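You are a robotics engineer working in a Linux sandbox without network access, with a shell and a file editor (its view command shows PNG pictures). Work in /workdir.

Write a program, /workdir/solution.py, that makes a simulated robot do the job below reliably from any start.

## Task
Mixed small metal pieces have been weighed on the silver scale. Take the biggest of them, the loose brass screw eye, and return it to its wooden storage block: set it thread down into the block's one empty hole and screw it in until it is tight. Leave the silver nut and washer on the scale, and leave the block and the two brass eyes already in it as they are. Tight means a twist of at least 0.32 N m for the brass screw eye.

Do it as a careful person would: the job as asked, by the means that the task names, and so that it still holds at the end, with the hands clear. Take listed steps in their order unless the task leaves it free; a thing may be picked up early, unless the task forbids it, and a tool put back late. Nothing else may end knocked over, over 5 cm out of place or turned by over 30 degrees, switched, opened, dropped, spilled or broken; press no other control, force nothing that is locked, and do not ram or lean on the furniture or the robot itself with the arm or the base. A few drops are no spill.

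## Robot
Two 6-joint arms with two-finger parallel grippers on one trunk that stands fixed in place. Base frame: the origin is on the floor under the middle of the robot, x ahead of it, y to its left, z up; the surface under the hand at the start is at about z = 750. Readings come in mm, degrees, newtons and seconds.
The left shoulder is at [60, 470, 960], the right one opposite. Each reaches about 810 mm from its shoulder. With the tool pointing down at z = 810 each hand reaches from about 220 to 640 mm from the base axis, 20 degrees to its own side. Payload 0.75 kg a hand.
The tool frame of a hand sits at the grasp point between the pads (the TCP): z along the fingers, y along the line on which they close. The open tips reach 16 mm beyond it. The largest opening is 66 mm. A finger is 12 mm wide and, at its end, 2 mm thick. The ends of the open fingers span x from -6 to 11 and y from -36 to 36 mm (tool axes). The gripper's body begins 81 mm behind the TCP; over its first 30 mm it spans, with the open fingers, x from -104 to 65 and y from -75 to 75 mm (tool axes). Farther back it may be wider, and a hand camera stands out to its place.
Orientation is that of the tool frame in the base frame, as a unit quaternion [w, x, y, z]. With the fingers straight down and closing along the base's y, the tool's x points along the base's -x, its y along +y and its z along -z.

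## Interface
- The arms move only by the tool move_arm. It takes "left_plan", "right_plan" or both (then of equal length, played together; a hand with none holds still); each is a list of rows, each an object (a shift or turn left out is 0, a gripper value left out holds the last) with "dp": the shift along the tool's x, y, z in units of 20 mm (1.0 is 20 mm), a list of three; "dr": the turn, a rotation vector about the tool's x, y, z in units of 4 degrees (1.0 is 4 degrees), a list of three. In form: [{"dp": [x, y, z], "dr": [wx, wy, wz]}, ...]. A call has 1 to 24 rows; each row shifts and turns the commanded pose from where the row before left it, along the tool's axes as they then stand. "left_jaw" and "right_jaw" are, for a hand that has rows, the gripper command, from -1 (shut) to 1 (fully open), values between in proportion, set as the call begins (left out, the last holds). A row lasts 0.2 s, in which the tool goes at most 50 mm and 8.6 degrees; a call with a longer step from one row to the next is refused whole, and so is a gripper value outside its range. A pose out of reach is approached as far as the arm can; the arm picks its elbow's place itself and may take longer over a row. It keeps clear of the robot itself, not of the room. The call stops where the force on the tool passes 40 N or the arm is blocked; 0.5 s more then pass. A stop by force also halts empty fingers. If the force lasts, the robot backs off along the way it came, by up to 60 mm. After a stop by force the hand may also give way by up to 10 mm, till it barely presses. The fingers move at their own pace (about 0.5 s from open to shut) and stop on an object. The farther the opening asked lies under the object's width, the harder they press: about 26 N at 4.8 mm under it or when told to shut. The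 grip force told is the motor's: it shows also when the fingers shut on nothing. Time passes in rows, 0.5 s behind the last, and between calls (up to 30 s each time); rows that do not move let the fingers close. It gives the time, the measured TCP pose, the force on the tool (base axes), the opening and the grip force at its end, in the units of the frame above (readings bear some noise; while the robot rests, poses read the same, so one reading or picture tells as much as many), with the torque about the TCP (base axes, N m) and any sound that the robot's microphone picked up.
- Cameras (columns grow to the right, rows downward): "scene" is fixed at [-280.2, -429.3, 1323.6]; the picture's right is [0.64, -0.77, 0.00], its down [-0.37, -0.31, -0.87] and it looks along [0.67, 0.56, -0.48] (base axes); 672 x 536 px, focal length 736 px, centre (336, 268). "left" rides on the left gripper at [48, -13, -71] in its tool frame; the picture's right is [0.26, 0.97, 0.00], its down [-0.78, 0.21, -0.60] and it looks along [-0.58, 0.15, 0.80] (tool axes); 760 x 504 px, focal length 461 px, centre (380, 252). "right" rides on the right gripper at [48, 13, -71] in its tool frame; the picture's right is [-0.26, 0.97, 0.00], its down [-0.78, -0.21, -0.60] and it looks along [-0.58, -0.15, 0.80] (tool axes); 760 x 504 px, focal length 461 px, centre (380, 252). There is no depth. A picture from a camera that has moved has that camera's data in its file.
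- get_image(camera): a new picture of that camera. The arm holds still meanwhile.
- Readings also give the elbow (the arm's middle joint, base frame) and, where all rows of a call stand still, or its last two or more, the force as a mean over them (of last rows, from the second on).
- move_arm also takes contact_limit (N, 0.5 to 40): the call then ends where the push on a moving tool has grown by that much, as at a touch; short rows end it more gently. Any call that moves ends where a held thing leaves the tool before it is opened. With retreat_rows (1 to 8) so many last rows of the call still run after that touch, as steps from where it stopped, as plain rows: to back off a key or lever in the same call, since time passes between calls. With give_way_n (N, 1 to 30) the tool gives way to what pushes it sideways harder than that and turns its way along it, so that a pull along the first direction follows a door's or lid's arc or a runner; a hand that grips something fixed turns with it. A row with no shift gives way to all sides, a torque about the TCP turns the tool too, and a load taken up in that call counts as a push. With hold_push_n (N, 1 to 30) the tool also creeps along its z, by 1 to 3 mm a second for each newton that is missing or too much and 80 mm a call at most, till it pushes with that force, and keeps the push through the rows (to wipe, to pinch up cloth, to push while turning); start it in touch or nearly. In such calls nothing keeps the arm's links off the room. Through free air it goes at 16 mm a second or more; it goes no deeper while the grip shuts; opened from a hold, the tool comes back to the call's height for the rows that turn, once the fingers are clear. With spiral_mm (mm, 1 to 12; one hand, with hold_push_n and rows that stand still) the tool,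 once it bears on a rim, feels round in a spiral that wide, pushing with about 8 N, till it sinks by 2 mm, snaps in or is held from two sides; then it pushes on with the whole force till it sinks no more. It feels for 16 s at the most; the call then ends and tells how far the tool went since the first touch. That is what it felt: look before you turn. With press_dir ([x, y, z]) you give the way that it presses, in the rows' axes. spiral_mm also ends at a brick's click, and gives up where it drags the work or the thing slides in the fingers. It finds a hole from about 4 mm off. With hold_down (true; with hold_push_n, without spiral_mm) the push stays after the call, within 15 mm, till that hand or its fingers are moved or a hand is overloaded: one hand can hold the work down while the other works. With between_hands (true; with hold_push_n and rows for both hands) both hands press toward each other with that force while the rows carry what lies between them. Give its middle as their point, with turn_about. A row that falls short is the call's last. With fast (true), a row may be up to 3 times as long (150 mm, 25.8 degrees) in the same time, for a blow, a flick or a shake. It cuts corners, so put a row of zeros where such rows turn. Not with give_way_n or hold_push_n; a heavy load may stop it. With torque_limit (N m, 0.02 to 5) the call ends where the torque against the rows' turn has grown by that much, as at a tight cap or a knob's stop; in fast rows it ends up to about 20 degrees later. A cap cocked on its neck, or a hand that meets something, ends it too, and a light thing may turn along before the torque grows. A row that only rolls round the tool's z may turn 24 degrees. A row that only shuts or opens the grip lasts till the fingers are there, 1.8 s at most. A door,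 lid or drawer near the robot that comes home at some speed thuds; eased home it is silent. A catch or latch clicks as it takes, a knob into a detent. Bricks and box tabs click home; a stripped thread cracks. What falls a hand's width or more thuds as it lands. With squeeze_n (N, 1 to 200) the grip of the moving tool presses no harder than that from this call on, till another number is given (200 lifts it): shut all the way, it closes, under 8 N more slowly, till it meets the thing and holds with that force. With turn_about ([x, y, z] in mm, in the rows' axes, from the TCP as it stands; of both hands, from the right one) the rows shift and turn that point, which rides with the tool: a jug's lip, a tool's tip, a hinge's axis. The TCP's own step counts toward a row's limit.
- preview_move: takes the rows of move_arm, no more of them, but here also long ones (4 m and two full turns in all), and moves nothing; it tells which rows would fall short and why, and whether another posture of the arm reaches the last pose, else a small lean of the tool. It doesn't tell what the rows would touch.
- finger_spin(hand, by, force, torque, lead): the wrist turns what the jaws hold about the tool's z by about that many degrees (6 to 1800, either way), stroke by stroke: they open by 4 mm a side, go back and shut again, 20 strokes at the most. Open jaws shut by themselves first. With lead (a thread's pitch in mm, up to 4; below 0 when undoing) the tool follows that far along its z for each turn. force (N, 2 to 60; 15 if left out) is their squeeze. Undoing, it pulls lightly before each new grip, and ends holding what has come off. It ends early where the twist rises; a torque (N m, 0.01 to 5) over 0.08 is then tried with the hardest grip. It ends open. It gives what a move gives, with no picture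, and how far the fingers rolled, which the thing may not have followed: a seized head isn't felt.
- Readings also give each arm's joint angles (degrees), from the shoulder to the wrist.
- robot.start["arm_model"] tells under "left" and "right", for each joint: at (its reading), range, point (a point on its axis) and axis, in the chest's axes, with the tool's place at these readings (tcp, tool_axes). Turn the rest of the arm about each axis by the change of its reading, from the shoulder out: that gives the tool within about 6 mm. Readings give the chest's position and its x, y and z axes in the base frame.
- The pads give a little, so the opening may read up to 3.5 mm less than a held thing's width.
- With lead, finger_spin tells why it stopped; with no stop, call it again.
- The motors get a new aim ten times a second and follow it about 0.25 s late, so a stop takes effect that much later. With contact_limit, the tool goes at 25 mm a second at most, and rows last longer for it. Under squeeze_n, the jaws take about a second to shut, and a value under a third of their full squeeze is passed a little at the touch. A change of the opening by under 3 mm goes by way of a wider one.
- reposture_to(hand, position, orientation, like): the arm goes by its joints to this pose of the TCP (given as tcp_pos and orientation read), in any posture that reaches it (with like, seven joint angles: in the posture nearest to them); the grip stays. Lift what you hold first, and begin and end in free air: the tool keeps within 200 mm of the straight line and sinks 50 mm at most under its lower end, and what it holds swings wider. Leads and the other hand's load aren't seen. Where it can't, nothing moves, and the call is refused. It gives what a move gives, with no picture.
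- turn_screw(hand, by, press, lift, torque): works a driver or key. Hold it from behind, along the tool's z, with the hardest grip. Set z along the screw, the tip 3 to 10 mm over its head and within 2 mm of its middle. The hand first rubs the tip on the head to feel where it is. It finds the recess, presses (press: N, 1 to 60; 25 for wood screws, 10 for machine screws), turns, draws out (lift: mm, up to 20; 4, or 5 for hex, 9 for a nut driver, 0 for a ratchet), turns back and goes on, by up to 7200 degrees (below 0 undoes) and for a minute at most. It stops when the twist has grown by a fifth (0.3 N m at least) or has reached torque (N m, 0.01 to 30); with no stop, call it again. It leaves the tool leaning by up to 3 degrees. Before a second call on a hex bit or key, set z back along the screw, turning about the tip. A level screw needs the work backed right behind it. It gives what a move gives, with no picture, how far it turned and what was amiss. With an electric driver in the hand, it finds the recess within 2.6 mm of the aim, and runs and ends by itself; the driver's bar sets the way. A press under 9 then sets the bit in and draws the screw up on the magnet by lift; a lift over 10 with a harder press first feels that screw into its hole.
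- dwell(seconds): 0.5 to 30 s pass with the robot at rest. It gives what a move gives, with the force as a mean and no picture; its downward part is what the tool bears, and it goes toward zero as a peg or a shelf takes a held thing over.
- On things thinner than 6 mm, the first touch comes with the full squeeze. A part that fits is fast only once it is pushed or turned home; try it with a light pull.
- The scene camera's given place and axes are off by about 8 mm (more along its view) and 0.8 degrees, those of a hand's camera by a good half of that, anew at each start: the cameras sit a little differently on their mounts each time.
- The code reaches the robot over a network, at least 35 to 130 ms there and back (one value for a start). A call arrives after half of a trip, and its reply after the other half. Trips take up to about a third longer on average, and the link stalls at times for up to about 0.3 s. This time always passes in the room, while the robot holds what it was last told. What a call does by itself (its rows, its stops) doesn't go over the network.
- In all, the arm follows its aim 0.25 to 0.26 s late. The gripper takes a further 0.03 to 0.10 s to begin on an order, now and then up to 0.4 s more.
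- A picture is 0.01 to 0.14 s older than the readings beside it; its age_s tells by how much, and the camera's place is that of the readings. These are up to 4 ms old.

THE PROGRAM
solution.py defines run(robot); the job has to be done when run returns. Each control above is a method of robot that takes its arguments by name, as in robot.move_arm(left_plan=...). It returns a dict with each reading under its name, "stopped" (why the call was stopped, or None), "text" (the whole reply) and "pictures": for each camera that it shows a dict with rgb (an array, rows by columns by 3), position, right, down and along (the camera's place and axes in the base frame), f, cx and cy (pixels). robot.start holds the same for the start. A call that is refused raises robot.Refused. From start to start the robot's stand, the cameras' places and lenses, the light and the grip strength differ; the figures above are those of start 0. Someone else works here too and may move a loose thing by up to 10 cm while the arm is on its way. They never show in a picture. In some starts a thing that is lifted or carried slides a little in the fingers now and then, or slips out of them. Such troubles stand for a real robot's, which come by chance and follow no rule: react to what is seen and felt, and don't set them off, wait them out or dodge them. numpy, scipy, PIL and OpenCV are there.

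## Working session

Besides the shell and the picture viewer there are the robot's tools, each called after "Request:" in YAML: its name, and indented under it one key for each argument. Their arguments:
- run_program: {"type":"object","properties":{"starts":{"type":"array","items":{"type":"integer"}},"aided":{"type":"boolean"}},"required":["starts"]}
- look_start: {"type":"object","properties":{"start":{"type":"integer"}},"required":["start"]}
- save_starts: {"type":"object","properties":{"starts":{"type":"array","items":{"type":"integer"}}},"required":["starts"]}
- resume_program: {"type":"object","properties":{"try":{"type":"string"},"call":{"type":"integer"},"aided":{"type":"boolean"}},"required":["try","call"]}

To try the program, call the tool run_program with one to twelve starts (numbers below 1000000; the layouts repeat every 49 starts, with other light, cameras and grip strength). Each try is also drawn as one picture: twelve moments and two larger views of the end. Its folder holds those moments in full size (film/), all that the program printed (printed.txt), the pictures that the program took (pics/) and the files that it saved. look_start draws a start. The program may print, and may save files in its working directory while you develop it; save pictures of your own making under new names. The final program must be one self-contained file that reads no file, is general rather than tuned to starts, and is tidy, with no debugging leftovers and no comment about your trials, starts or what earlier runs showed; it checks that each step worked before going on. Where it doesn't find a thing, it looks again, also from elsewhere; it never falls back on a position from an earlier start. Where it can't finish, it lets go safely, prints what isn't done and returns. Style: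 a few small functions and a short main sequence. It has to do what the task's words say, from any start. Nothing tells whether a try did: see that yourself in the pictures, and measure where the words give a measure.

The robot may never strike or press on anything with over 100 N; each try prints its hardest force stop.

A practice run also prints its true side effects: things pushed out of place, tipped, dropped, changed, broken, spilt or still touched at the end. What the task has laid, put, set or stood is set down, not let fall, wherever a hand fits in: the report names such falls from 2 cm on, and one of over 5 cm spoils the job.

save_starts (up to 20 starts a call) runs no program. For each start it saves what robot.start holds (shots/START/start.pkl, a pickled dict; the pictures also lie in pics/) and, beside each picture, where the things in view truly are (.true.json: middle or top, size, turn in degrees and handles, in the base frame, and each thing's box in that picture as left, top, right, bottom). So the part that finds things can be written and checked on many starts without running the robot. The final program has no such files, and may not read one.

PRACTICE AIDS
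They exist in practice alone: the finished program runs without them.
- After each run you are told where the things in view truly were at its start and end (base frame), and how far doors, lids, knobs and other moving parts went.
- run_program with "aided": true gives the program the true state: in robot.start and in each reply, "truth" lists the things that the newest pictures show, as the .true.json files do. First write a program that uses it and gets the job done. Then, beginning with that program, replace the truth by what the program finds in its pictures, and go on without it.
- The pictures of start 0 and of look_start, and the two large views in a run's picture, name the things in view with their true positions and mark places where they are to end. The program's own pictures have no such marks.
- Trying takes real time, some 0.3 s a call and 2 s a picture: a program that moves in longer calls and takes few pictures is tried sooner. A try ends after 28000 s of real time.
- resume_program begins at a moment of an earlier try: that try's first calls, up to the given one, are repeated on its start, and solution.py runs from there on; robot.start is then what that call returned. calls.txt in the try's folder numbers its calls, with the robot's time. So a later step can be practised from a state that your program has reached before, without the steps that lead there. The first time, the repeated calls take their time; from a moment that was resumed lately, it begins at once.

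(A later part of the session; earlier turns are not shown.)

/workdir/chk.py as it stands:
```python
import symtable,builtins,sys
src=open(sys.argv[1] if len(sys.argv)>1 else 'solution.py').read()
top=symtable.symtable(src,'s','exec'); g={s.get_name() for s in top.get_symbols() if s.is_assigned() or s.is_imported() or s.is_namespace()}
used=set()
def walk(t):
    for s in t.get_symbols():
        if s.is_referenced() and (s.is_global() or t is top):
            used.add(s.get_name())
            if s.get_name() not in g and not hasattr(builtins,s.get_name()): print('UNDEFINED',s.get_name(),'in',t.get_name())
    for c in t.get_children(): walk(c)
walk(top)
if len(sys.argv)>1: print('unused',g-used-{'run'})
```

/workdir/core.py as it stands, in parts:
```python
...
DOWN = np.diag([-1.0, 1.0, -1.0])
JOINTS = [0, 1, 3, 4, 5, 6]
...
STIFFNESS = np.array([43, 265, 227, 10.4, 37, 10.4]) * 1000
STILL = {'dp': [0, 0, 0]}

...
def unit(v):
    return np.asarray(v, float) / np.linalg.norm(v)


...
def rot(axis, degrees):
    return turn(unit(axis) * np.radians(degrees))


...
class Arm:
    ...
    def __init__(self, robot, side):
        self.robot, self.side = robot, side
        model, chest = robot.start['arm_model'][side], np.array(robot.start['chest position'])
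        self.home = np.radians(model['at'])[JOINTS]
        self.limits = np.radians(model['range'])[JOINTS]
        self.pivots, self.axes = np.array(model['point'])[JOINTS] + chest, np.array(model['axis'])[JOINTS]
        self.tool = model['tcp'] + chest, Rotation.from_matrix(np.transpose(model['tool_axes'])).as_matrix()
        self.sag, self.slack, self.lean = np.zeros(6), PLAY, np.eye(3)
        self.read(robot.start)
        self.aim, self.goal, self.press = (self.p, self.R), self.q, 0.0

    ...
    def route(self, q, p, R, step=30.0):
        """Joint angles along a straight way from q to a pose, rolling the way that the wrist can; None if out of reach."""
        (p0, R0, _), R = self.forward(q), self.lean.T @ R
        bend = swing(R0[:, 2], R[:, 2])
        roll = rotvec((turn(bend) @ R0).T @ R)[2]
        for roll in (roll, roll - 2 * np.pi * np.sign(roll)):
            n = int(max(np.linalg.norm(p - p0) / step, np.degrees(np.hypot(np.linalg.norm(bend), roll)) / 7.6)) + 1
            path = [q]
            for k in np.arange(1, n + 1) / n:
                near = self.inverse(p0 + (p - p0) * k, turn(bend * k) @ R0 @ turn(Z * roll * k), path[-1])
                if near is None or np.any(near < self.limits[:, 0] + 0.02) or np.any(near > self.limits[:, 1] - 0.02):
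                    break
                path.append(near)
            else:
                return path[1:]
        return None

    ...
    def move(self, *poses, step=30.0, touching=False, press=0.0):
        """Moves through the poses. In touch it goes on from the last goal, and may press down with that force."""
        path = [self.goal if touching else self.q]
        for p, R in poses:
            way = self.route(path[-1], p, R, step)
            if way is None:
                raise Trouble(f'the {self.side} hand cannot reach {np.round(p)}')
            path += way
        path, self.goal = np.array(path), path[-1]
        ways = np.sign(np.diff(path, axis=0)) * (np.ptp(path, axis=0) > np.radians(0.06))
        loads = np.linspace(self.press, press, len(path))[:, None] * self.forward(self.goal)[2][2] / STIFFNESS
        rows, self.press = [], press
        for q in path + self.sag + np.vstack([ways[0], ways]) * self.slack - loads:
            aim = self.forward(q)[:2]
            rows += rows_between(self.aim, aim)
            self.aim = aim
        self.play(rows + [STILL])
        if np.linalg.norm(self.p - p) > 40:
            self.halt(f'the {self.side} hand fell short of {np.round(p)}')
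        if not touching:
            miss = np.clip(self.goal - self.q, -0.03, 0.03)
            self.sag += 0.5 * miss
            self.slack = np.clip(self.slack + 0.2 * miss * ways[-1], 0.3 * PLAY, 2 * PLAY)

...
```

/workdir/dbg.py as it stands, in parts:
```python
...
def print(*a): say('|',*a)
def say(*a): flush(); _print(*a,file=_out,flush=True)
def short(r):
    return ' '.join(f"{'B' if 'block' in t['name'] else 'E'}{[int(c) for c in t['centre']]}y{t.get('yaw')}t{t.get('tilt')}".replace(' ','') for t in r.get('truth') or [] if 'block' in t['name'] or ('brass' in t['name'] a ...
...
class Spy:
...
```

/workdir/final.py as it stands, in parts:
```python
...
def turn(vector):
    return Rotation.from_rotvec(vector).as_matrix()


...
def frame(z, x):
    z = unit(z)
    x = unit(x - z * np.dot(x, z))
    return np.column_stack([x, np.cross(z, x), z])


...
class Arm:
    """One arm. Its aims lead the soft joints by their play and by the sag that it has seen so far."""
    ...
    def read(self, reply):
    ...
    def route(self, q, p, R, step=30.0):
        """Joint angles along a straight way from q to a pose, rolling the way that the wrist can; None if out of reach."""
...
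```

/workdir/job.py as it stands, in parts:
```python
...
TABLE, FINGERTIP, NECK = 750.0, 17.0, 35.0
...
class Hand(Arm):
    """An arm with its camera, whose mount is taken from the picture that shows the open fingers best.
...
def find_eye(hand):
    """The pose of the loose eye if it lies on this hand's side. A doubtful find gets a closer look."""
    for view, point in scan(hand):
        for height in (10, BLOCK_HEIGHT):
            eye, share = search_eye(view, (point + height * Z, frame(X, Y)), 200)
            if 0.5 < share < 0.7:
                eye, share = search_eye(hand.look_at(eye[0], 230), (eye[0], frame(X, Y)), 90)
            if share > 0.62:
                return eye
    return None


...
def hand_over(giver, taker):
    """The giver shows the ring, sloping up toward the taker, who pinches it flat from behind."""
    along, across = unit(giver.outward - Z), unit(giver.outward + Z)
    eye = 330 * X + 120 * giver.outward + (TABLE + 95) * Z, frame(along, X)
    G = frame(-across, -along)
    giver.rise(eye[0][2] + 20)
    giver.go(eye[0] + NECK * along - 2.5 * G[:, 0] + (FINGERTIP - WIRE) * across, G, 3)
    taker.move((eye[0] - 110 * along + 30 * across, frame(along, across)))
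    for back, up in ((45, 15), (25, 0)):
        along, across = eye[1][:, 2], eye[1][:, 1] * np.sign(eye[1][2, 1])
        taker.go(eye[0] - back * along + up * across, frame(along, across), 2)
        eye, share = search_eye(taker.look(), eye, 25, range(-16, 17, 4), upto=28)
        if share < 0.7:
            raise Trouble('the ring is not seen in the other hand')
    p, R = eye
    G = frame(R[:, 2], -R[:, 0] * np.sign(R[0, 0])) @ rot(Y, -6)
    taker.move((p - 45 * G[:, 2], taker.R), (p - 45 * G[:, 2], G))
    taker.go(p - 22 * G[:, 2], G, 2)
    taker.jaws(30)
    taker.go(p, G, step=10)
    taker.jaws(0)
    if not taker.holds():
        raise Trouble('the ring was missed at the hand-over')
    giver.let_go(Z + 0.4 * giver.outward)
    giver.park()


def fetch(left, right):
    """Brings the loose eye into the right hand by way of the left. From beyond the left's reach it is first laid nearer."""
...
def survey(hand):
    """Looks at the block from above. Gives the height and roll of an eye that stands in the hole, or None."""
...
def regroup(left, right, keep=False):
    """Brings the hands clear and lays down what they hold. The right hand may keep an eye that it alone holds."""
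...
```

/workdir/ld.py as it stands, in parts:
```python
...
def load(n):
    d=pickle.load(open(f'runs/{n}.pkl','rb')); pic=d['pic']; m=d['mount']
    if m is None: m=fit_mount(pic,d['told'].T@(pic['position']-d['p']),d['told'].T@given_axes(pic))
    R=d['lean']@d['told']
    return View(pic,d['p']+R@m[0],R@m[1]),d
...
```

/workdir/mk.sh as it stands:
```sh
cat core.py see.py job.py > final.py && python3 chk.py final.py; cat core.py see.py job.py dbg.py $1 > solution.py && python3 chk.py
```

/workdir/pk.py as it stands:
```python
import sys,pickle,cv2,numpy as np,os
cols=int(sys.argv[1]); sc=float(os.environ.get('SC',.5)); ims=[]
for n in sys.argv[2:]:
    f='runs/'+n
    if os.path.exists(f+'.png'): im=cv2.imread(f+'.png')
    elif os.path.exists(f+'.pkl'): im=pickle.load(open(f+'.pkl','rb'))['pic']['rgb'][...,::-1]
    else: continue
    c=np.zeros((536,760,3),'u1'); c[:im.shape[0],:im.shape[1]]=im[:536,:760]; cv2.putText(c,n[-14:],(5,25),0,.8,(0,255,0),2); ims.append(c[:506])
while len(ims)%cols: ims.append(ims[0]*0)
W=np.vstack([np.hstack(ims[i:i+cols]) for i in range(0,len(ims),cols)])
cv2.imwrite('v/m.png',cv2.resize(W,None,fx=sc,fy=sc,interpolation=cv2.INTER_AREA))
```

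View /workdir/runs/036_start106/film.png

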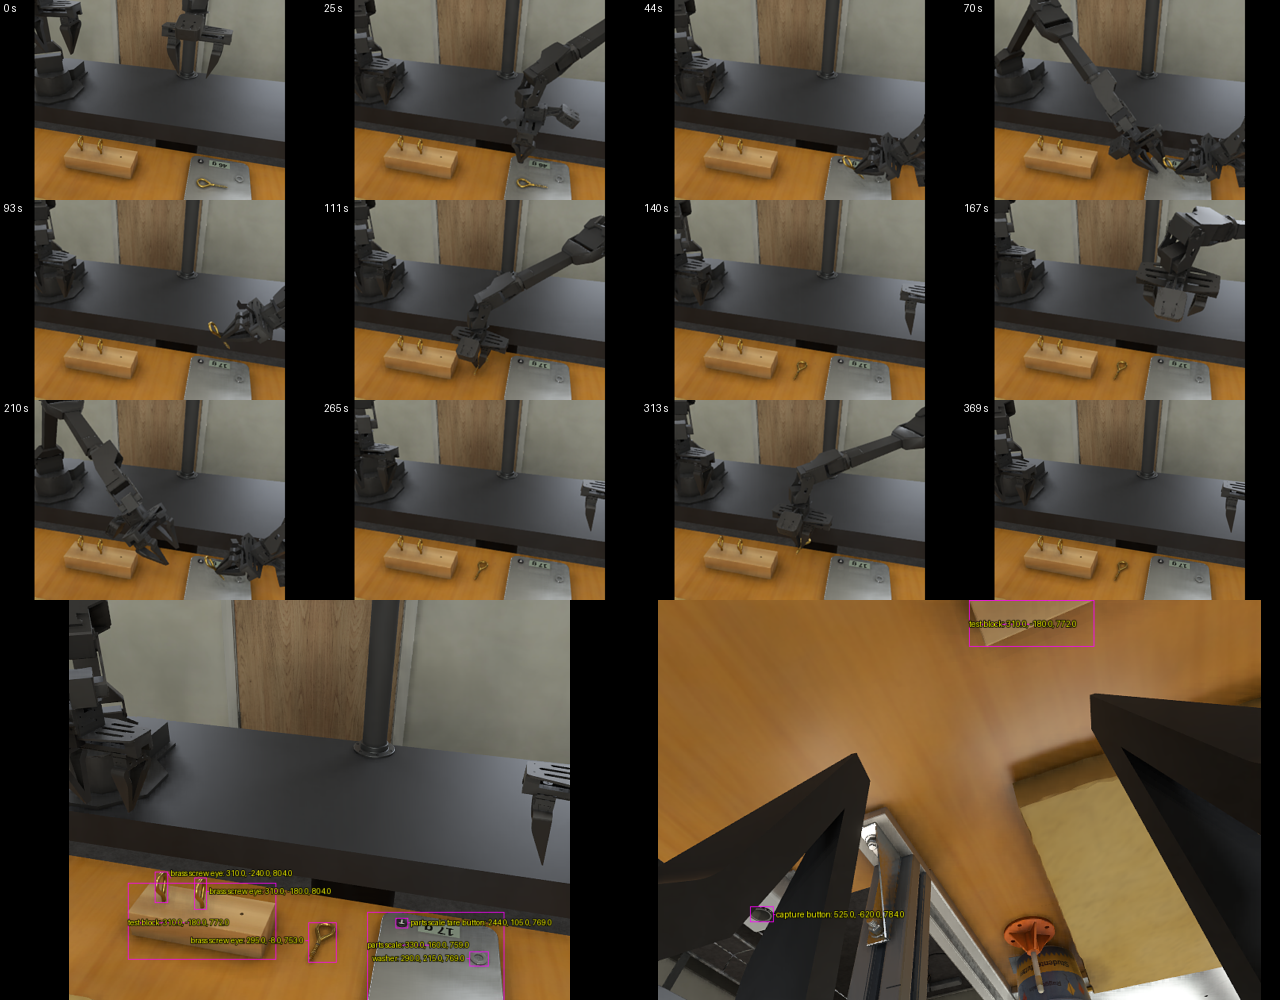

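```bash
cd /workdir && sed -n '/shut l 5.3 \[312.2/,$p' runs/036_start106/dbg.txt | grep -v " T \[" | cut -c1-150 | head -40; sed -n '1,/>> hand_over/p' runs/036_start106/dbg.txt | cut -c1-150 | head -24; for d in runs/03[136]_*; do grep -A5 ">> hand_over" $d/dbg.txt | head -6 | tail -2 | tr '\n' ' ' | sed -E 's/ +/ /g; s/search_eye//; s/x\[[^]]*\]//' | cut -c1-110; echo; done | sort -k2 | head -40
```

```text
      shut l 5.3 [312.2   2.9 768.1] [-2.3  5.4  0.4]
>> hand_over
| Attempt 7 broke off: the right hand fell short of [330.  63. 944.].
>> regroup
| Attempt 8 broke off: the right hand fell short of [ 330. -290.  975.].
>> regroup
>> put_down
| Attempt 9 broke off: the right hand fell short of [ 278. -144.  933.].
>> regroup
| Attempt 10 broke off: the right hand fell short of [ 330. -290.  975.].
>> regroup
v18 r [ 276. -141.  931.] w 66.2 m 0.22 
    search_block ([[ 315.5 -114.4  792.8] z[  0   0 100] x[   3 -100    0]], 0.63)
    fit_block ([[ 309.6 -114.2  792.8] z[  0   0 100] x[ 11 -99   0]], (128, 134, 24))
v19 r [ 276. -141.  931.] w 66.2 m 0.22 
    ring ([[ 309.4 -113.6  827.7] z[   0    0 -100] x[98 21  0]], 0.08)
    survey None
v20 l [ 370.  124. 1032.] w 66.2 m 0.23 
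    search_eye ([[520.8 334.6 761.3] z[-92 -39  -3] x[ 39 -92   3]], 0.45)
    search_eye ([[454.4 128.8 787.6] z[  4 100  -1] x[-100    4    6]], 0.40)
v21 l [350.  52. 971.] w 66.2 m 0.23 
    search_eye ([[259.6  -1.2 761.7] z[100  -9   2] x[  9 100   0]], 0.64)
v22 l [291. -16. 918.] w 66.2 m 0.23 
    search_eye ([[262.   13.4 760.1] z[ 99 -14  -2] x[14 99 -2]], 0.79)
>> pick
v23 l [244.  17. 862.] w 66.2 m 0.23 
    search_eye ([[270.5  13.7 749.9] z[100  -2  -4] x[  2 100  -1]], 0.95)
v24 l [263.  14. 808.] w 66.2 m 0.23 
    search_eye ([[273.2   9.1 751.2] z[100  -2  -3] x[  2 100   1]], 0.83)
v25 l [285.  10. 784.] w 66.2 m 0.23 
    search_eye ([[273.4   5.3 753.4] z[100  -2  -4] x[  2 100   0]], 0.92)
      shut l 5.3 [310.4   3.1 768.1] [ 5.1 -7.9  0.9]
>> hand_over
| Attempt 11 broke off: the right hand fell short of [330.  63. 944.].
>> regroup
| Attempt 12 broke off: the right hand fell short of [ 330. -290.  975.].
| Not done: the eye is not screwed tight into the block.
>> regroup
>> put_down
>> regroup
v1 r [ 367. -124. 1011.] w 65.9 m 0.22 
    search_block ([[ 322.2 -131.2  795. ] z[  0   0 100] x[   7 -100    0]], 0.85)
v2 r [ 289. -162.  935.] w 65.9 m 0.22 
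    search_block ([[ 316.  -123.5  795. ] z[  0   0 100] x[ 10 -99   0]], 0.77)
    fit_block ([[ 317.  -123.4  791.8] z[ -6   5 100] x[ 11 -99   5]], (154, 149, 24))
v3 r [ 289. -162.  935.] w 65.9 m 0.22 
    ring ([[ 309.3 -117.3  827.9] z[   0    0 -100] x[-86 -51   0]], 0.12)
    survey None
v4 l [ 368.  124. 1031.] w 66.2 m 0.23 
    search_eye ([[316.1 134.2 770.8] z[ -9 100   1] x[-100   -9    2]], 0.98)
>> pick
v5 l [316. 117. 874.] w 66.2 m 0.23 
    search_eye ([[326.1 130.5 767.6] z[-13  99   4] x[-99 -13   2]], 0.97)
v6 l [328. 123. 830.] w 66.2 m 0.23 
    search_eye ([[329.3 127.6 769.2] z[-13  99   5] x[-99 -13   2]], 0.95)
v7 l [327. 136. 807.] w 66.2 m 0.23 
    search_eye ([[332.3 127.1 769.4] z[-13  99   5] x[-99 -13   3]], 0.90)
      l T [327.4 164.2 782. ] err [ 0.9 -0.4  3.4] [-0.4 -0.1 -0.1] F [-2.  3. 12.] tz 0.03 w 20.0 q6 146
      l T [328.3 163.8 785.4] err [-0.1 -0.2  0. ] [-0.1  0.1 -0.2] F [-1. -2.  0.] tz -0.06 w 20.0 q6 146
      shut l 5.3 [328.6 164.1 785.6] [-4.   2.8  0.6]
>> hand_over


































  ([[327.6 114.1 846.5] z[ 13 65 -75] ], 0.99) shut r 5.1 [328. 114.1 846.6] [ -7.9 -15.9 3.2] 
  ([[322.7 116.1 838.9] z[ 15 71 -69] ], 1.00) shut r 5.5 [322.4 115.4 838.2] [ 3.7 10.1 -2.4] 
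  ([[341.7 117.3 841.5] z[ 4 79 -61] ], 0.97) shut r 5.2 [342.3 116.9 840.5] [ -6.6 -12.5 6.2] 
  ([[324.9 117.4 848. ] z[ -1 71 -70] ], 1.00) shut r 5.3 [326. 117.9 847.6] [-4.8 -6.2 3. ] 
  ([[326.1 117.5 841.2] z[ 4 74 -67] ], 0.99) shut r 5.1 [325.8 117.5 840.8] [ 8.7 12.9 -3.9] 
  ([[346.9 117.7 853.3] z[ 3 76 -65] ], 1.00) shut r 5.4 [346.9 117.5 853.4] [-1.5 -5. 0.2] 
```

```bash
cd /workdir && cat > exp19.py <<'E'
_ho=hand_over
def hand_over(a,b):
    VERB[0]=1
    try: _ho(a,b)
    finally: VERB[0]=0
_play=Arm.play
def play(self,rows,**o):
    try: _play(self,rows,**o)
    finally:
        if VERB[0]:
            t=self.reply['text']; i=t.find('time')
            say('        aim',self.aim[0],'at',self.p,'sag',np.degrees(self.sag),'q',np.degrees(self.q).round(),repr(t[:i][:300]),short(self.reply))
Arm.play=play
def run(robot):
    robot=Spy(robot); L,A=Hand(robot,'left'),Hand(robot,'right')
    try:
        regroup(L,A); survey(A); fetch(L,A)
    except Trouble as t: say('|',t)
    say(A.reply['text'])
E
sh mk.sh exp19.py
```

```text
unused set()
```

Request:
run_program:
  starts: [106]
  aided: true

```text
start 106: the program ran to its end; ended at 75 s after 46 calls; force stops 0; side effects: block eye is still touched; picture: runs/037_start106/film.png
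truly, at the start (base frame, mm): test block middle [310.0, -180.0, 772.0], turned -90.0 degrees; brass screw eye middle [310.0, -240.0, 804.0], turned -90.0 degrees; brass screw eye middle [310.0, -180.0, 804.0], turned -90.0 degrees; parts scale tare button middle [244.0, 105.0, 769.0], slid to -0.0 (shut 0.0, open 2.0); brass screw eye middle [330.0, 141.0, 771.0], turned -95.0 degrees; parts scale middle [330.0, 160.0, 759.0], turned -90.0 degrees; washer middle [290.0, 215.0, 769.0], turned -90.0 degrees; nut middle [390.0, 200.0, 772.0], turned -90.0 degrees
truly, at the end (base frame, mm): test block middle [310.0, -180.0, 772.0], turned -90.0 degrees; brass screw eye middle [319.0, 141.0, 816.0], turned -94.0 degrees; parts scale middle [330.0, 160.0, 759.0], turned -90.0 degrees; washer middle [290.0, 215.0, 769.0], turned -90.0 degrees; nut middle [390.0, 200.0, 772.0], turned -90.0 degrees; parts scale tare button middle [244.0, 105.0, 769.0], slid to -0.0 (shut 0.0, open 2.0); clamp tray middle [512.0, 360.0, 766.0], turned -90.0 degrees; brass screw eye middle [310.0, -180.0, 804.0], turned -90.0 degrees; brass screw eye middle [310.0, -240.0, 804.0], turned -90.0 degrees; foam pad middle [685.0, -42.0, 770.0]
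truly, parts that move: parts scale tare button slides from 0 (shut) to 2 (open) mm: -0 at the start, -0 to -0 on the way, -0 at the end; clamp lever turns from 0 (shut) to 27 (open) degrees: -0 at the start, -0 to -0 on the way, -0 at the end; clamp lever turns from 0 (shut) to 27 (open) degrees: -0 at the start, -0 to -0 on the way, -0 at the end; clamp lever turns from 0 (shut) to 27 (open) degrees: -0 at the start, -0 to -0 on the way, -0 at the end
```

```bash
cd /workdir && sed -n '/>> hand_over/,$p' runs/037_start106/dbg.txt | sed -E 's/ +/ /g; s/B\[[^ ]*//' | cut -c1-230 | head -70
```

```text
>> hand_over
 aim [330.1 162. 876.2] at [327.5 164. 863.8] sag [-0. -0.3 -0.1 -0.2 0.1 -0.1] q [ 49. 19. 104. -0. 58. 146.] ''  E[325,142,849]y160.0t90
 l m [327.1 164.3 865. ] err [ 0.4 -0.3 -1.2] [ 0. 0. -0.2] F [ 0. -0. -10.] tz 0.09 w 5.0 q6 146
 aim [326.9 158.2 822.4] at [330.9 153.3 829.8] sag [-0. -0.4 -0.1 -0.2 0.1 -0. ] q [ 33. 20. 127. 83. 37. 50.] ''  E[321,138,820]y-94.0t50
 l m [330. 156.4 828.4] err [ 0.9 -3.1 1.4] [-0.2 0.1 -0.4] F [ 1. -2. 6.] tz 0.13 w 5.0 q6 50
 aim [330.7 157.9 836.4] at [329.5 155.3 831.2] sag [-0.1 -0.4 0.3 0.1 -0. -0.4] q [ 33. 20. 127. 84. 37. 49.] ''  E[320,140,822]y-94.0t50
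 l m [330. 156.4 828.4] err [-0.5 -1.1 2.8] [-0.5 -0. -0.3] F [ 10. -7. -10.] tz -0.24 w 5.0 q6 49
 aim [328.4 159.5 821.4] at [329.8 156.1 829. ] sag [-0.1 -0.3 0.3 0.1 -0.3 -0.4] q [ 32. 20. 127. 85. 37. 49.] ''  E[320,140,819]y-94.0t50
 l m [330. 156.4 828.4] err [-0.2 -0.3 0.6] [-0.4 0.2 0.1] F [0. 2. 6.] tz -0.26 w 5.0 q6 49
 aim [330.1 65.5 943.9] at [330.6 62. 942.2] sag [-0. -0.6 0.2 0.1 -0.2 -0. ] q [ 57. 29. 82. 33. 37. 124.] ''  E[320,141,818]y-94.0t50
 r m [330. 63.4 944. ] err [ 0.6 -1.4 -1.8] [-0.8 -0.3 0.1] F [ -9. -17. 0.] tz 0.29 w 65.9 q6 124
 aim [329.8 101.3 888.1] at [332.9 97. 886.6] sag [-0. -0.6 0.3 0.7 -0.4 -0.5] q [ 59. 39. 76. 36. 32. 122.] ''  E[320,141,818]y-94.0t50
 r m [330. 98.8 887.4] err [ 2.9 -1.8 -0.8] [-0.3 -0.1 -0.1] F [ -9. -17. 2.] tz 0.26 w 65.9 q6 122
 aim [326.8 100.7 899.7] at [329.1 98.3 884.9] sag [ 0.1 -0.7 0.4 1. -0.5 -0.6] q [ 59. 39. 76. 36. 32. 122.] ''  E[320,141,818]y-94.0t50
 r m [330. 98.8 887.4] err [-0.9 -0.5 -2.5] [-0.2 -0. 0.1] F [10. 14. -3.] tz 0.29 w 65.9 q6 122
 aim [331.6 101.3 905.4] at [330.1 98.5 886.5] sag [ 0.1 -0.7 0.2 0.9 -0.3 -0.5] q [ 59. 39. 76. 36. 32. 122.] ''  E[320,141,818]y-94.0t50
 r m [330. 98.8 887.4] err [ 0.1 -0.3 -0.9] [-0.2 -0. 0.1] F [-6. -8. -6.] tz -0.27 w 65.9 q6 122
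v8 r [330. 98. 886.] w 65.9 m 0.22  E[320,141,818]y-94.0t50
 search_eye ([[304. 127.2 824. ] z[ 13 77 -62] x[99 -6 13]], 0.99)
 aim [298.8 106.3 835.9] at [304.1 108.7 841.1] sag [ 0.1 -0.7 0.3 1. -0.4 -0.5] q [64. 40. 87. 68. 11. 89.] ''  E[320,141,817]y-94.0t50
 r m [300.9 107.9 839.5] err [3.2 0.8 1.6] [ 0.1 -0.3 -0.5] F [3. 2. 4.] tz 0.3 w 65.9 q6 89
 aim [297.5 108.6 851.7] at [302. 107.4 838.2] sag [ 0.1 -0.8 0.5 1.6 -0.2 -1.1] q [64. 40. 87. 69. 11. 88.] ''  E[320,141,817]y-94.0t50
 r m [300.9 107.9 839.5] err [ 1.1 -0.5 -1.3] [-0.2 -0. -0.5] F [ 4. 9. -7.] tz -0.41 w 65.9 q6 88
v9 r [302. 107. 838.] w 65.9 m 0.22  E[320,141,817]y-94.0t50
 search_eye ([[297.5 133.3 826.7] z[ 15 78 -61] x[99 -8 14]], 0.95)
 aim [281.8 96.2 848.7] at [284.3 96.5 845.6] sag [ 0.1 -0.8 0.4 1.8 0. -1.5] q [68. 36. 94. 66. -0. 4.] ''  E[319,141,817]y-94.0t50
 r m [286.2 99. 853.5] err [-1.9 -2.5 -7.9] [-1.8 0.7 -0.1] F [ 4. 4. -3.] tz 0.3 w 65.9 q6 4
 aim [291.6 115.1 841.3] at [291.5 112.4 842.6] sag [ 0. -1.1 0.6 2.7 0.9 -2.3] q [68. 39. 89. 65. -0. 5.] ''  E[319,141,817]y-94.0t50
 r m [292. 116.5 839.8] err [-0.5 -4.1 2.8] [-0.7 0.1 -0.2] F [ -7. -10. 10.] tz -0.12 w 65.9 q6 5
 aim [292.3 117.4 838.8] at [292.5 114.7 839.2] sag [ 0. -0.6 0.3 1.8 0.5 -1.5] q [68. 40. 88. 65. -0. 5.] ''  E[319,141,817]y-94.0t50
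 r m [292. 116.5 839.8] err [ 0.5 -1.8 -0.6] [-0.7 0.1 -0.2] F [ -7. -10. 10.] tz -0.12 w 65.9 q6 5
 aim [289.1 115.5 834.4] at [291.1 115.1 836.6] sag [ 0.1 -0.6 0.3 1. 0.1 -0.6] q [68. 40. 88. 65. -0. 6.] ''  E[319,141,816]y-94.0t50
 r m [292. 116.5 839.8] err [-0.9 -1.4 -3.2] [-0.8 0.2 -0.3] F [-0. -5. 6.] tz 0.25 w 65.9 q6 6
 aim [292.3 115.1 851.2] at [291.5 113.1 834.5] sag [-0. -0.6 0.3 0.1 -0.3 0.3] q [69. 40. 89. 64. -0. 6.] ''  E[319,141,816]y-94.0t50
 r m [292. 116.5 839.8] err [-0.5 -3.4 -5.3] [-1.2 0.2 -0.4] F [ 4. 8. -9.] tz 0.25 w 65.9 q6 6
 aim [292.3 115.1 851.2] at [291.6 112.9 834.5] sag [-0.1 -0.7 0.2 -0.8 -0.5 1.1] q [ 69. 40. 89. 84. -1. -13.] ''  E[319,141,816]y-94.0t50
 r m [297.5 133.3 826.7] err [ -5.9 -20.4 7.8] [-1.3 0.1 -0.5] F [ 3. 7. -7.] tz -0.03 w 30.3 q6 -13
| the right hand cannot reach [298. 133. 827.]
time: 75.4
left_tcp_pos: [329.1, 156.7, 826.3]
left_orientation: [0.273, 0.656, -0.65, 0.269]
left_wrist_force: [-1.0, 1.3, 3.0]
left_mean force: [-1.01, 1.13, 3.34]
left_wrist_torque: [-0.01, 0.05, -0.06]
left_gripper_width: 5.0
left_grasp_force: 22.0
left_joint angles: [32.5, 20.2, 0.0, 127.5, 84.7, 37.0, 49.1]
left_elbow: [194.4, 382.3, 1219.5]
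right_tcp_pos: [291.6, 112.9, 834.5]
right_orientation: [0.155, 0.018, 0.903, 0.401]
right_wrist_force: [2.8, 6.8, -7.3]
right_mean force: [3.97, 7.07, -7.67]
right_wrist_torque: [0.01, 0.15, -0.03]
right_gripper_width: 30.3
right_grasp_force: 0.1
right_joint angles: [68.5, 40.4, 0.0, 88.9, 64.0, -0.5, 6.4]
right_elbow: [148.1, -245.6, 1151.4]
right joints allow a turn about the tool's z of: [280.0, -260.0]
chest position: [0.2, -0.1, 959.9]
chest axes: [[1.0, 0.0, 0.0], [0.0, 1.0, 0.0], [0.0, 0.0, 1.0]]
```

```bash
cd /workdir && cat > t5.py <<'E'
exec(open('ld.py').read())
class R0: start=pickle.load(open('shots/49/start.pkl','rb'))
L,A=Arm(R0,'left'),Arm(R0,'right')
rng=np.random.default_rng(0)
def q(arm,q0,p,R):
    w=arm.route(q0,p,R); return None if w is None else np.array(w)
qa=q(A,A.q,np.array([330,-290,975.]),DOWN)[-1]
ql=q(L,L.q,np.array([330,160,860.]),frame(-Z,-Y))[-1]
for slope,th,pos in ((45,0,(330,120,845)),(45,20,(330,120,860)),(45,30,(330,120,860)),(55,0,(330,120,860)),(55,20,(330,120,860)),(55,20,(350,100,860)),(45,25,(350,90,860)),(50,20,(340,110,860)),(50,25,(340,100,855))):
    s=np.radians(slope); across=np.array([0,np.sin(s),np.cos(s)]); a0=np.array([0,np.cos(s),-np.sin(s)])
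    along=a0*np.cos(np.radians(th))-X*np.sin(np.radians(th)); p=np.array(pos,float)
    G=frame(-across,-along); pg=p+35*along-2.5*G[:,0]+14*across
    wl=q(L,ql,pg,G)
    low=min((pg+G@[x,y,-81])[2] for x in (-104,65) for y in (-75,75))
    out=[];fail=0;q1=[]
    for k in range(60):
        e=turn(np.radians(rng.normal(0,7,3))) if k else np.eye(3); pp=p+(rng.normal(0,1,3)*[14,7,12] if k else 0)
        R=e@frame(along,across); Gx=np.cross(R[:,0],R[:,2]); Gt=frame(R[:,2],-Gx*np.sign(Gx[0]))@rot(Y,-6)
        cur=qa; m=999
        for P,RR in ((p-110*along+30*across,frame(along,across)),(p-45*along+15*across,frame(along,across)),(pp-25*R[:,2],R),(pp-45*Gt[:,2],R),(pp-45*Gt[:,2],Gt),(pp,Gt)):
            w=q(A,cur,P,RR)
            if w is None: fail+=1; break
            cur=w[-1]; m=min(m,np.degrees(w[:,4]).min())
        out.append(m); q1.append(np.degrees(cur))
    print(slope,th,pos,'L',np.degrees(wl[-1]).round() if wl is not None else None,'low',round(low),'| A',q1[0].round(),'q5 nominal',round(out[0]),'min',np.percentile(out,[0,5]).round(),'elbow min',np.min(q1,0)[2].round(),'fail',fail)
E
python3 t5.py
```

```text
45 0 (330, 120, 845) L [ 33.  20. 127.  84.  37.  49.] low 812 | A [61. 44. 75. 41. 22. 30.] q5 nominal 22 min [ 9. 10.] elbow min 47.0 fail 1
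45 20 (330, 120, 860) L [ 34.  16. 129.  82.  36.  73.] low 815 | A [55. 52. 58. 50. 51. 23.] q5 nominal 51 min [32. 37.] elbow min 38.0 fail 9
45 30 (330, 120, 860) L [ 35.  15. 130.  83.  36.  83.] low 814 | A [ 34.  -4. 111.   0.  73.  34.] q5 nominal 999 min [999. 999.] elbow min 111.0 fail 60
55 0 (330, 120, 860) L [ 30.  22. 130.  97.  46.  35.] low 799 | A [62. 46. 65. 17. 37. 54.] q5 nominal 37 min [13. 21.] elbow min 40.0 fail 2
55 20 (330, 120, 860) L [ 31.  21. 132.  99.  45.  54.] low 785 | A [56. 56. 46. 36. 61. 39.] q5 nominal 61 min [29. 35.] elbow min 31.0 fail 20
55 20 (350, 100, 860) L [ 32.  23. 126.  97.  44.  58.] low 785 | A [54. 54. 49. 37. 61. 36.] q5 nominal 61 min [40. 44.] elbow min 30.0 fail 15
45 25 (350, 90, 860) L [ 37.  20. 122.  80.  35.  84.] low 814 | A [50. 52. 58. 52. 59. 18.] q5 nominal 59 min [39. 45.] elbow min 42.0 fail 6
50 20 (340, 110, 860) L [ 33.  20. 128.  90.  40.  65.] low 800 | A [54. 53. 54. 43. 56. 30.] q5 nominal 56 min [30. 40.] elbow min 35.0 fail 5
50 25 (340, 100, 855) L [ 35.  21. 127.  92.  39.  69.] low 794 | A [52. 54. 52. 46. 61. 27.] q5 nominal 61 min [37. 41.] elbow min 39.0 fail 15
```

```bash
cd /workdir && sed -i 's/^for slope,th,pos in .*/for slope,th,pos in [(45,th,(x,y,865)) for th in (10,15,20) for x,y in ((330,70),(350,70),(350,40),(370,60))]:/' t5.py && python3 t5.py
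```

```text
45 10 (330, 70, 865) L [ 40.  19. 122.  81.  33.  71.] low 824 | A [55. 38. 83. 54. 35. 13.] q5 nominal 35 min [13. 20.] elbow min 58.0 fail 0
45 10 (350, 70, 865) L [ 38.  21. 118.  77.  35.  74.] low 824 | A [53. 40. 79. 53. 37. 14.] q5 nominal 37 min [21. 25.] elbow min 54.0 fail 0
45 10 (350, 40, 865) L [ 42.  24. 113.  76.  33.  78.] low 824 | A [51. 36. 86. 57. 37.  8.] q5 nominal 37 min [23. 25.] elbow min 70.0 fail 0
45 10 (370, 60, 865) L [ 37.  24. 113.  73.  36.  78.] low 824 | A [50. 41. 77. 52. 40. 13.] q5 nominal 40 min [21. 25.] elbow min 42.0 fail 0
45 15 (330, 70, 865) L [ 41.  19. 122.  81.  33.  76.] low 822 | A [53. 40. 79. 55. 42. 13.] q5 nominal 42 min [13. 25.] elbow min 56.0 fail 0
45 15 (350, 70, 865) L [ 39.  21. 118.  77.  35.  79.] low 822 | A [51. 42. 75. 53. 44. 14.] q5 nominal 44 min [23. 31.] elbow min 50.0 fail 0
45 15 (350, 40, 865) L [ 42.  24. 114.  76.  33.  83.] low 822 | A [49. 38. 82. 56. 44.  8.] q5 nominal 44 min [25. 33.] elbow min 59.0 fail 0
45 15 (370, 60, 865) L [ 38.  24. 113.  74.  36.  82.] low 822 | A [49. 43. 73. 53. 47. 13.] q5 nominal 47 min [26. 29.] elbow min 48.0 fail 0
45 20 (330, 70, 865) L [ 41.  19. 122.  81.  33.  81.] low 820 | A [52. 43. 75. 55. 49. 13.] q5 nominal 49 min [30. 31.] elbow min 49.0 fail 1
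45 20 (350, 70, 865) L [ 39.  21. 119.  78.  34.  83.] low 820 | A [50. 45. 70. 53. 51. 14.] q5 nominal 51 min [32. 37.] elbow min 46.0 fail 0
45 20 (350, 40, 865) L [ 42.  23. 114.  77.  32.  88.] low 820 | A [48. 41. 78. 56. 51.  8.] q5 nominal 51 min [34. 40.] elbow min 52.0 fail 0
45 20 (370, 60, 865) L [ 38.  24. 114.  74.  35.  87.] low 820 | A [48. 46. 68. 53. 54. 14.] q5 nominal 54 min [33. 39.] elbow min 51.0 fail 2
```

```bash
cd /workdir && python3 - <<'E'
c=open('core.py').read()
c=c.replace("""        self.limits = np.radians(model['range'])[JOINTS]
""","""        self.limits = np.radians(np.add(model['range'], [1, -1]))[JOINTS]
        self.limits[4, 0] = LEAST_WRIST_BEND
""")
c=c.replace("""STILL = {""","""MOST_SAG, LEAST_WRIST_BEND = np.radians([1.5, 10])
STILL = {""")
c=c.replace("""        for roll in (roll, roll - 2""","""        low, high = np.minimum(self.limits[:, 0], q - 0.01), np.maximum(self.limits[:, 1], q + 0.01)
        for roll in (roll, roll - 2""")
c=c.replace("np.any(near < self.limits[:, 0] + 0.02) or np.any(near > self.limits[:, 1] - 0.02)","np.any(near < low) or np.any(near > high)")
c=c.replace("self.sag += 0.5 * miss","self.sag = np.clip(self.sag + 0.5 * miss, -MOST_SAG, MOST_SAG)")
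open('core.py','w').write(c)
j=open('job.py').read()
j=j.replace("""    along, across = unit(giver.outward - Z), unit(giver.outward + Z)
    eye = 330 * X + 120 * giver.outward + (TABLE + 95) * Z, frame(along, X)
""","""    along, across = unit(giver.outward - Z - 0.43 * X), unit(giver.outward + Z)
    eye = 350 * X + 60 * giver.outward + (TABLE + 115) * Z, frame(along, np.cross(across, along))
""")
open('job.py','w').write(j)
E
for s in 100 109; do sed -n '/>> start_thread/,/inspect/p' runs/036_start$s/dbg.txt | sed -E 's/ +/ /g; s/ tz .*//; s/\] \[[^]]*\] F/] F/; s/ m 0.*//' | cut -c1-130 | head -75; done
```

```text
>> start_thread
v11 r [ 301. -110. 898.] w 5.4
 search_held_eye ([[ 300. -109. 901.2] z[ 9 -32 -94] x[ 24 -91 33]], 0.43)
 fit_block ([[ 311.2 -116.3 794.6] z[ 0 0 100] x[ 1 -100 0]], (53, 0, 4))
v12 r [ 304. -126. 874.] w 5.4
 search_held_eye ([[ 302.9 -125.5 873.8] z[ 4 -5 -100] x[ 25 -97 6]], 0.55)
 fit_block ([[ 304.5 -118.4 791.4] z[ 0 0 100] x[ 2 -100 0]], (52, 0, 0))
v13 r [ 298. -128. 873.] w 5.4
 search_held_eye ([[ 296.6 -126.5 873.2] z[ -4 4 -100] x[ 27 -96 -5]], 0.56)
 fit_block ([[ 303.8 -117.8 789.9] z[ 0 0 100] x[ 3 -100 0]], (42, 0, 24))
 r T [ 308.3 -127.8 866.4] err [0.9 1.2 1.1] F [-5. -7. 4.]
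 r T [ 307.5 -128. 864.8] err [ 0.2 -0.6 -0.2] F [4. 2. 7.]
 r T [ 307.7 -125.5 863.1] err [ 0. 0.4 -0.7] F [-10. -11. 2.]
 r T [ 307.6 -124.3 861.4] err [ 0.2 0.4 -0.1] F [ -9. -11. 2.]
 r T [ 307.5 -123.6 859.8] err [0.7 2.9 1.8] F [1. 2. 6.]
 r T [ 307. -125.1 858.1] err [-0. 0.5 0.2] F [7. 6. 2.]
 r T [ 307.2 -122.5 856.5] err [ 1. -0. 1.6] F [ -9. -12. 4.]
 r T [ 306.5 -121.2 854.8] err [ 1.9 -0.2 3.2] F [-3. -8. 8.]
 r T [ 299.5 -121.5 854.6] err [-1. 7. 8.1] F [ -6. -10. 8.]
 r T [ 299.5 -121.5 857.2] err [0.4 4. 6.1] F [-1. -1. -7.]
v14 r [ 300. -118. 863.] w 5.1
 fit_block ([[ 312.1 -117.8 791.3] z[ 0 0 100] x[ 1 -100 0]], (41, 22, 0))
 r T [ 302.5 -116.5 863.2] err [ 0. -0.2 0.2] F [ -8. -14. 1.]
v15 r [ 302. -117. 863.] w 5.1
 fit_block ([[ 306.9 -110.4 797.2] z[ 1 -3 100] x[ 3 -100 -3]], (59, 148, 12))
 r T [ 309.4 -116.8 859.6] err [0.7 0.6 0.3] F [-13. -13. -1.]
| Attempt 1 broke off: the thread did not take.
>> regroup
v16 r [ 269. -148. 929.] w 5.1
 search_block ([[ 321.8 -105.8 789.9] z[ 0 0 100] x[ -7 -100 0]], 0.89)
 fit_block ([[ 310.8 -103.5 794.5] z[ 0 1 100] x[ 1 -100 1]], (88, 32, 0))
v17 r [ 285. -135. 930.] w 5.1
 search_block ([[ 312.5 -118.6 789.9] z[ 0 0 100] x[ 0 -100 0]], 0.94)
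 fit_block ([[ 310.9 -118.9 794.3] z[ 1 0 100] x[ 1 -100 0]], (142, 277, 24))
>> start_thread
v18 r [ 302. -112. 900.] w 5.1
 search_held_eye ([[ 301.5 -112.6 903.8] z[ 5 -26 -96] x[ 25 -93 27]], 0.51)
 fit_block ([[ 311.8 -119.6 794.4] z[ 0 0 100] x[ 1 -100 0]], (50, 0, 22))
v19 r [ 304. -128. 871.] w 5.1
 search_held_eye ([[ 303.1 -126. 871.8] z[ -1 -3 -100] x[ 27 -96 3]], 0.51)
 fit_block ([[ 306.7 -119.6 790.5] z[ 0 0 100] x[ 3 -100 0]], (47, 0, 16))
v20 r [ 298. -132. 873.] w 5.1
 search_held_eye ([[ 297.9 -129.7 872.4] z[ 0 1 -100] x[ 26 -97 -1]], 0.52)
 fit_block ([[ 305.8 -119.7 791.5] z[ 0 0 100] x[ 3 -100 0]], (48, 0, 24))
 r T [ 306.4 -127.4 868.7] err [1. 1. 0.2] F [ -9. -12. 0.]
 r T [ 305.7 -127.1 866.9] err [ 0.4 -1.1 -1.1] F [3. 4. 6.]
 r T [ 305.8 -124.4 865.2] err [ 2.3 1. -0.3] F [ -9. -13. 0.]
 r T [ 304.5 -124.6 863.5] err [ 1.7 0.4 -0.1] F [ 9. 10. 1.]
 r T [ 304.6 -123.7 861.8] err [2.1 1.3 1.5] F [-4. -7. 4.]
 r T [ 304.2 -123.9 860. ] err [2.5 1.2 1.8] F [ 5. 4. 11.]
 r T [ 303.9 -123.4 858.3] err [3.2 0.9 3.3] F [ 4. 0. 12.]
 r T [ 302.3 -120.2 858.2] err [3.3 4.4 8. ] F [ -3. -12. 6.]
 r T [ 302.3 -120.2 860.8] err [1.8 2.7 5.2] F [ 2. 3. -7.]
v21 r [ 304. -118. 866.] w 5.1
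 fit_block ([[ 307.5 -115.8 796.9] z[ 0 -2 100] x[ 2 -100 -2]], (62, 148, 13))
 r T [ 305.3 -115.2 866.8] err [ 0. -1.1 -0.8] F [ -9. -16. -0.]
v22 r [ 305. -116. 866.] w 5.1
 fit_block ([[ 308.4 -114.8 796.9] z[ 1 -2 100] x[ 2 -100 -2]], (63, 146, 10))
 r T [ 302.3 -120.2 860.8] err [0.7 3.1 5. ] F [ 7. 14. -2.]
 r T [ 305.3 -116.2 859.9] err [ 4.9 -0.7 4.3] F [ -4. -10. 6.]
v23 r [ 296. -124. 882.] w 45.9
 fit_block ([[ 308.5 -122.4 794. ] z[ 0 0 100] x[ 2 -100 0]], (104, 221, 4))
 ring ([[ 309.4 -122.6 860.3] z[ 0 0 -100] x[-22 98 0]], 0.92)
 inspect 67.30
>> start_thread
v12 r [ 303. -110. 899.] w 5.0
 search_held_eye ([[ 302.6 -111.7 904.8] z[ 5 -13 -99] x[ 26 -96 14]], 0.49)
 fit_block ([[ 312.6 -119.1 793.1] z[ 0 0 100] x[ 6 -100 0]], (46, 0, 24))
v13 r [ 304. -125. 870.] w 5.0
 search_held_eye ([[ 303.8 -127.5 875.2] z[ 0 0 -100] x[ 26 -97 0]], 0.50)
 fit_block ([[ 310.4 -118.9 792.2] z[ 0 0 100] x[ 7 -100 0]], (39, 0, 24))
 r T [ 310.8 -119.3 863.7] err [-0.2 -0.3 -0.8] F [-5. -8. 3.]
 r T [ 310.9 -118. 861.9] err [1.9 1.9 0.8] F [ -7. -10. 3.]
 r T [ 309.4 -119.1 860.1] err [1.6 1.1 1.6] F [12. 15. -2.]
 r T [ 309.1 -118.5 858.3] err [1.8 0.6 3.3] F [ 4. 2. 11.]
 r T [ 310.9 -119.2 858.2] err [-0.2 1.4 1.3] F [ -8. -12. 0.]
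 r T [ 310.9 -119.2 860.7] err [0.8 1.5 1. ] F [ -2. -2. -10.]
v14 r [ 312. -118. 862.] w 4.8
 fit_block ([[ 313.2 -116.5 793.8] z[ 0 0 100] x[ 7 -100 0]], (44, 159, 0))
 r T [ 313.9 -114.2 866.7] err [1. 0.7 0.3] F [ -9. -14. -2.]
v15 r [ 315. -114. 867.] w 4.9
 fit_block ([[ 313.9 -117. 793.8] z[ 0 0 100] x[ 6 -100 0]], (38, 173, 23))
 r T [ 310.1 -118.3 863.2] err [1. 1.2 0. ] F [-12. -15. -1.]
| Attempt 1 broke off: the thread did not take.
>> regroup
v16 r [ 276. -149. 935.] w 4.8
 search_block ([[ 328.4 -100.9 792.2] z[ 0 0 100] x[ -7 -100 0]], 0.87)
 fit_block ([[306.4 -95.2 805.2] z[ -1 -2 100] x[ 10 -100 -2]], (75, 44, 0))
v17 r [ 290. -131. 931.] w 4.8
 search_block ([[ 313.1 -115.6 792.2] z[ 0 0 100] x[ 7 -100 0]], 0.96)
 fit_block ([[ 312.6 -115.6 793.6] z[ 0 0 100] x[ 9 -100 0]], (126, 303, 24))
>> start_thread
v18 r [ 303. -108. 897.] w 4.8
 search_held_eye ([[ 301.4 -106.8 902.6] z[ 7 -25 -97] x[ 25 -93 26]], 0.48)
 fit_block ([[ 313.8 -116.1 792.9] z[ 0 0 100] x[ 9 -100 0]], (43, 0, 24))
v19 r [ 307. -127. 869.] w 4.8
 search_held_eye ([[ 306.2 -126.1 873.8] z[ 0 0 -100] x[ 26 -97 0]], 0.56)
 fit_block ([[ 310.9 -115.9 791.7] z[ 0 0 100] x[ 10 -100 0]], (49, 0, 20))
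 r T [ 312.6 -120.7 864.2] err [0.4 0.6 0. ] F [ -9. -10. 2.]
 r T [ 312.1 -120.2 862.4] err [ 0.7 0.1 -0.3] F [3. 1. 5.]
 r T [ 311.8 -118.8 860.7] err [ 1.9 0.5 -0.3] F [ -9. -13. 2.]
 r T [ 310.7 -118.1 858.9] err [2.3 0.4 0.6] F [6. 5. 9.]
 r T [ 310. -117.4 857.2] err [ 3.1 -0.2 2.3] F [ 3. 0. 12.]
 r T [ 308.7 -117.2 856.2] err [ 1.7 0.6 -0.9] F [ -7. -15. 1.]
 r T [ 308.7 -117.2 858.6] err [ 1.4 0.8 -0.9] F [ 1. -2. -10.]
v20 r [ 310. -116. 858.] w 4.8
 fit_block ([[ 312.8 -115.2 794.2] z[ -1 0 100] x[ 10 -99 0]], (59, 155, 0))
 r T [ 311.7 -112.2 864.6] err [ 0.5 0.2 -1.5] F [ -7. -14. -0.]
v21 r [ 312. -112. 863.] w 4.9
 fit_block ([[ 316.5 -113.3 794. ] z[ -1 -1 100] x[ 9 -100 -1]], (60, 142, 12))
 r T [ 313.5 -115.8 861.1] err [ 2.3 0.4 -0.1] F [-11. -15. -0.]
| Attempt 2 broke off: the thread did not take.
>> regroup
v22 r [ 278. -146. 933.] w 4.8
 search_block ([[328.9 -97.9 791.7] z[ 0 0 100] x[ -3 -100 0]], 0.87)
 fit_block ([[308.8 -92.7 803.2] z[ 0 -2 100] x[ 9 -100 -2]], (74, 43, 0))
v23 r [ 291. -129. 930.] w 4.8
 search_block ([[ 314.7 -111.6 791.7] z[ 0 0 100] x[ 7 -100 0]], 0.96)
 fit_block ([[ 314. -112. 793.6] z[ 0 0 100] x[ 8 -100 0]], (124, 296, 24))
>> start_thread
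v24 r [ 305. -104. 897.] w 4.8
 search_held_eye ([[ 303.9 -102.3 901.7] z[ 11 -41 -90] x[ 23 -87 43]], 0.52)
 fit_block ([[ 314.3 -103.9 793.1] z[ 0 0 100] x[ 8 -100 0]], (37, 0, 0))
v25 r [ 309. -114. 869.] w 4.8
 search_held_eye ([[ 307.6 -112.7 870.8] z[ 0 1 -100] x[ 26 -97 -1]], 0.55)
 fit_block ([[ 311.5 -112.2 790.9] z[ 0 0 100] x[ 9 -100 0]], (50, 0, 14))
v26 r [ 306. -125. 871.] w 4.8
 search_held_eye ([[ 304.2 -123.1 872. ] z[ 0 0 -100] x[ 26 -97 0]], 0.59)
 fit_block ([[ 310.7 -112.4 791.4] z[ 0 0 100] x[ 9 -100 0]], (55, 0, 24))
 r T [ 312.8 -118.9 866.9] err [ 0.6 0.3 -0.2] F [ -9. -11. 2.]
 r T [ 312.1 -117.8 865.3] err [-0.2 1.3 -0.1] F [ 2. -1. 4.]
 r T [ 312.5 -117.5 863.6] err [-0.7 0.8 -1.1] F [-4. -3. 5.]
 r T [ 312.7 -115.8 862. ] err [ 0. -0.1 -0.5] F [-12. -13. 4.]
 r T [ 312.2 -114.1 860.4] err [ 0.6 -1. 1.1] F [-10. -14. 6.]
 r T [ 311.7 -113. 858.7] err [ 1.6 -0.2 2.5] F [-0. -5. 11.]
 r T [ 308.2 -113.9 857.8] err [0.8 5.8 6.4] F [ -4. -10. 8.]
 r T [ 308.2 -113.9 860.4] err [0.2 3.9 3.9] F [ 0. 2. -8.]
v27 r [ 308. -110. 864.] w 4.8
 fit_block ([[ 315.1 -108.4 794.6] z[ -1 0 100] x[ 11 -99 0]], (62, 158, 3))
```

```bash
cd /workdir && SC=.5 python3 pk.py 3 036_start100/v13 036_start100/v14 036_start100/v16 036_start109/v13 036_start109/v14 036_start109/v16
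```

```text
(no output)
```

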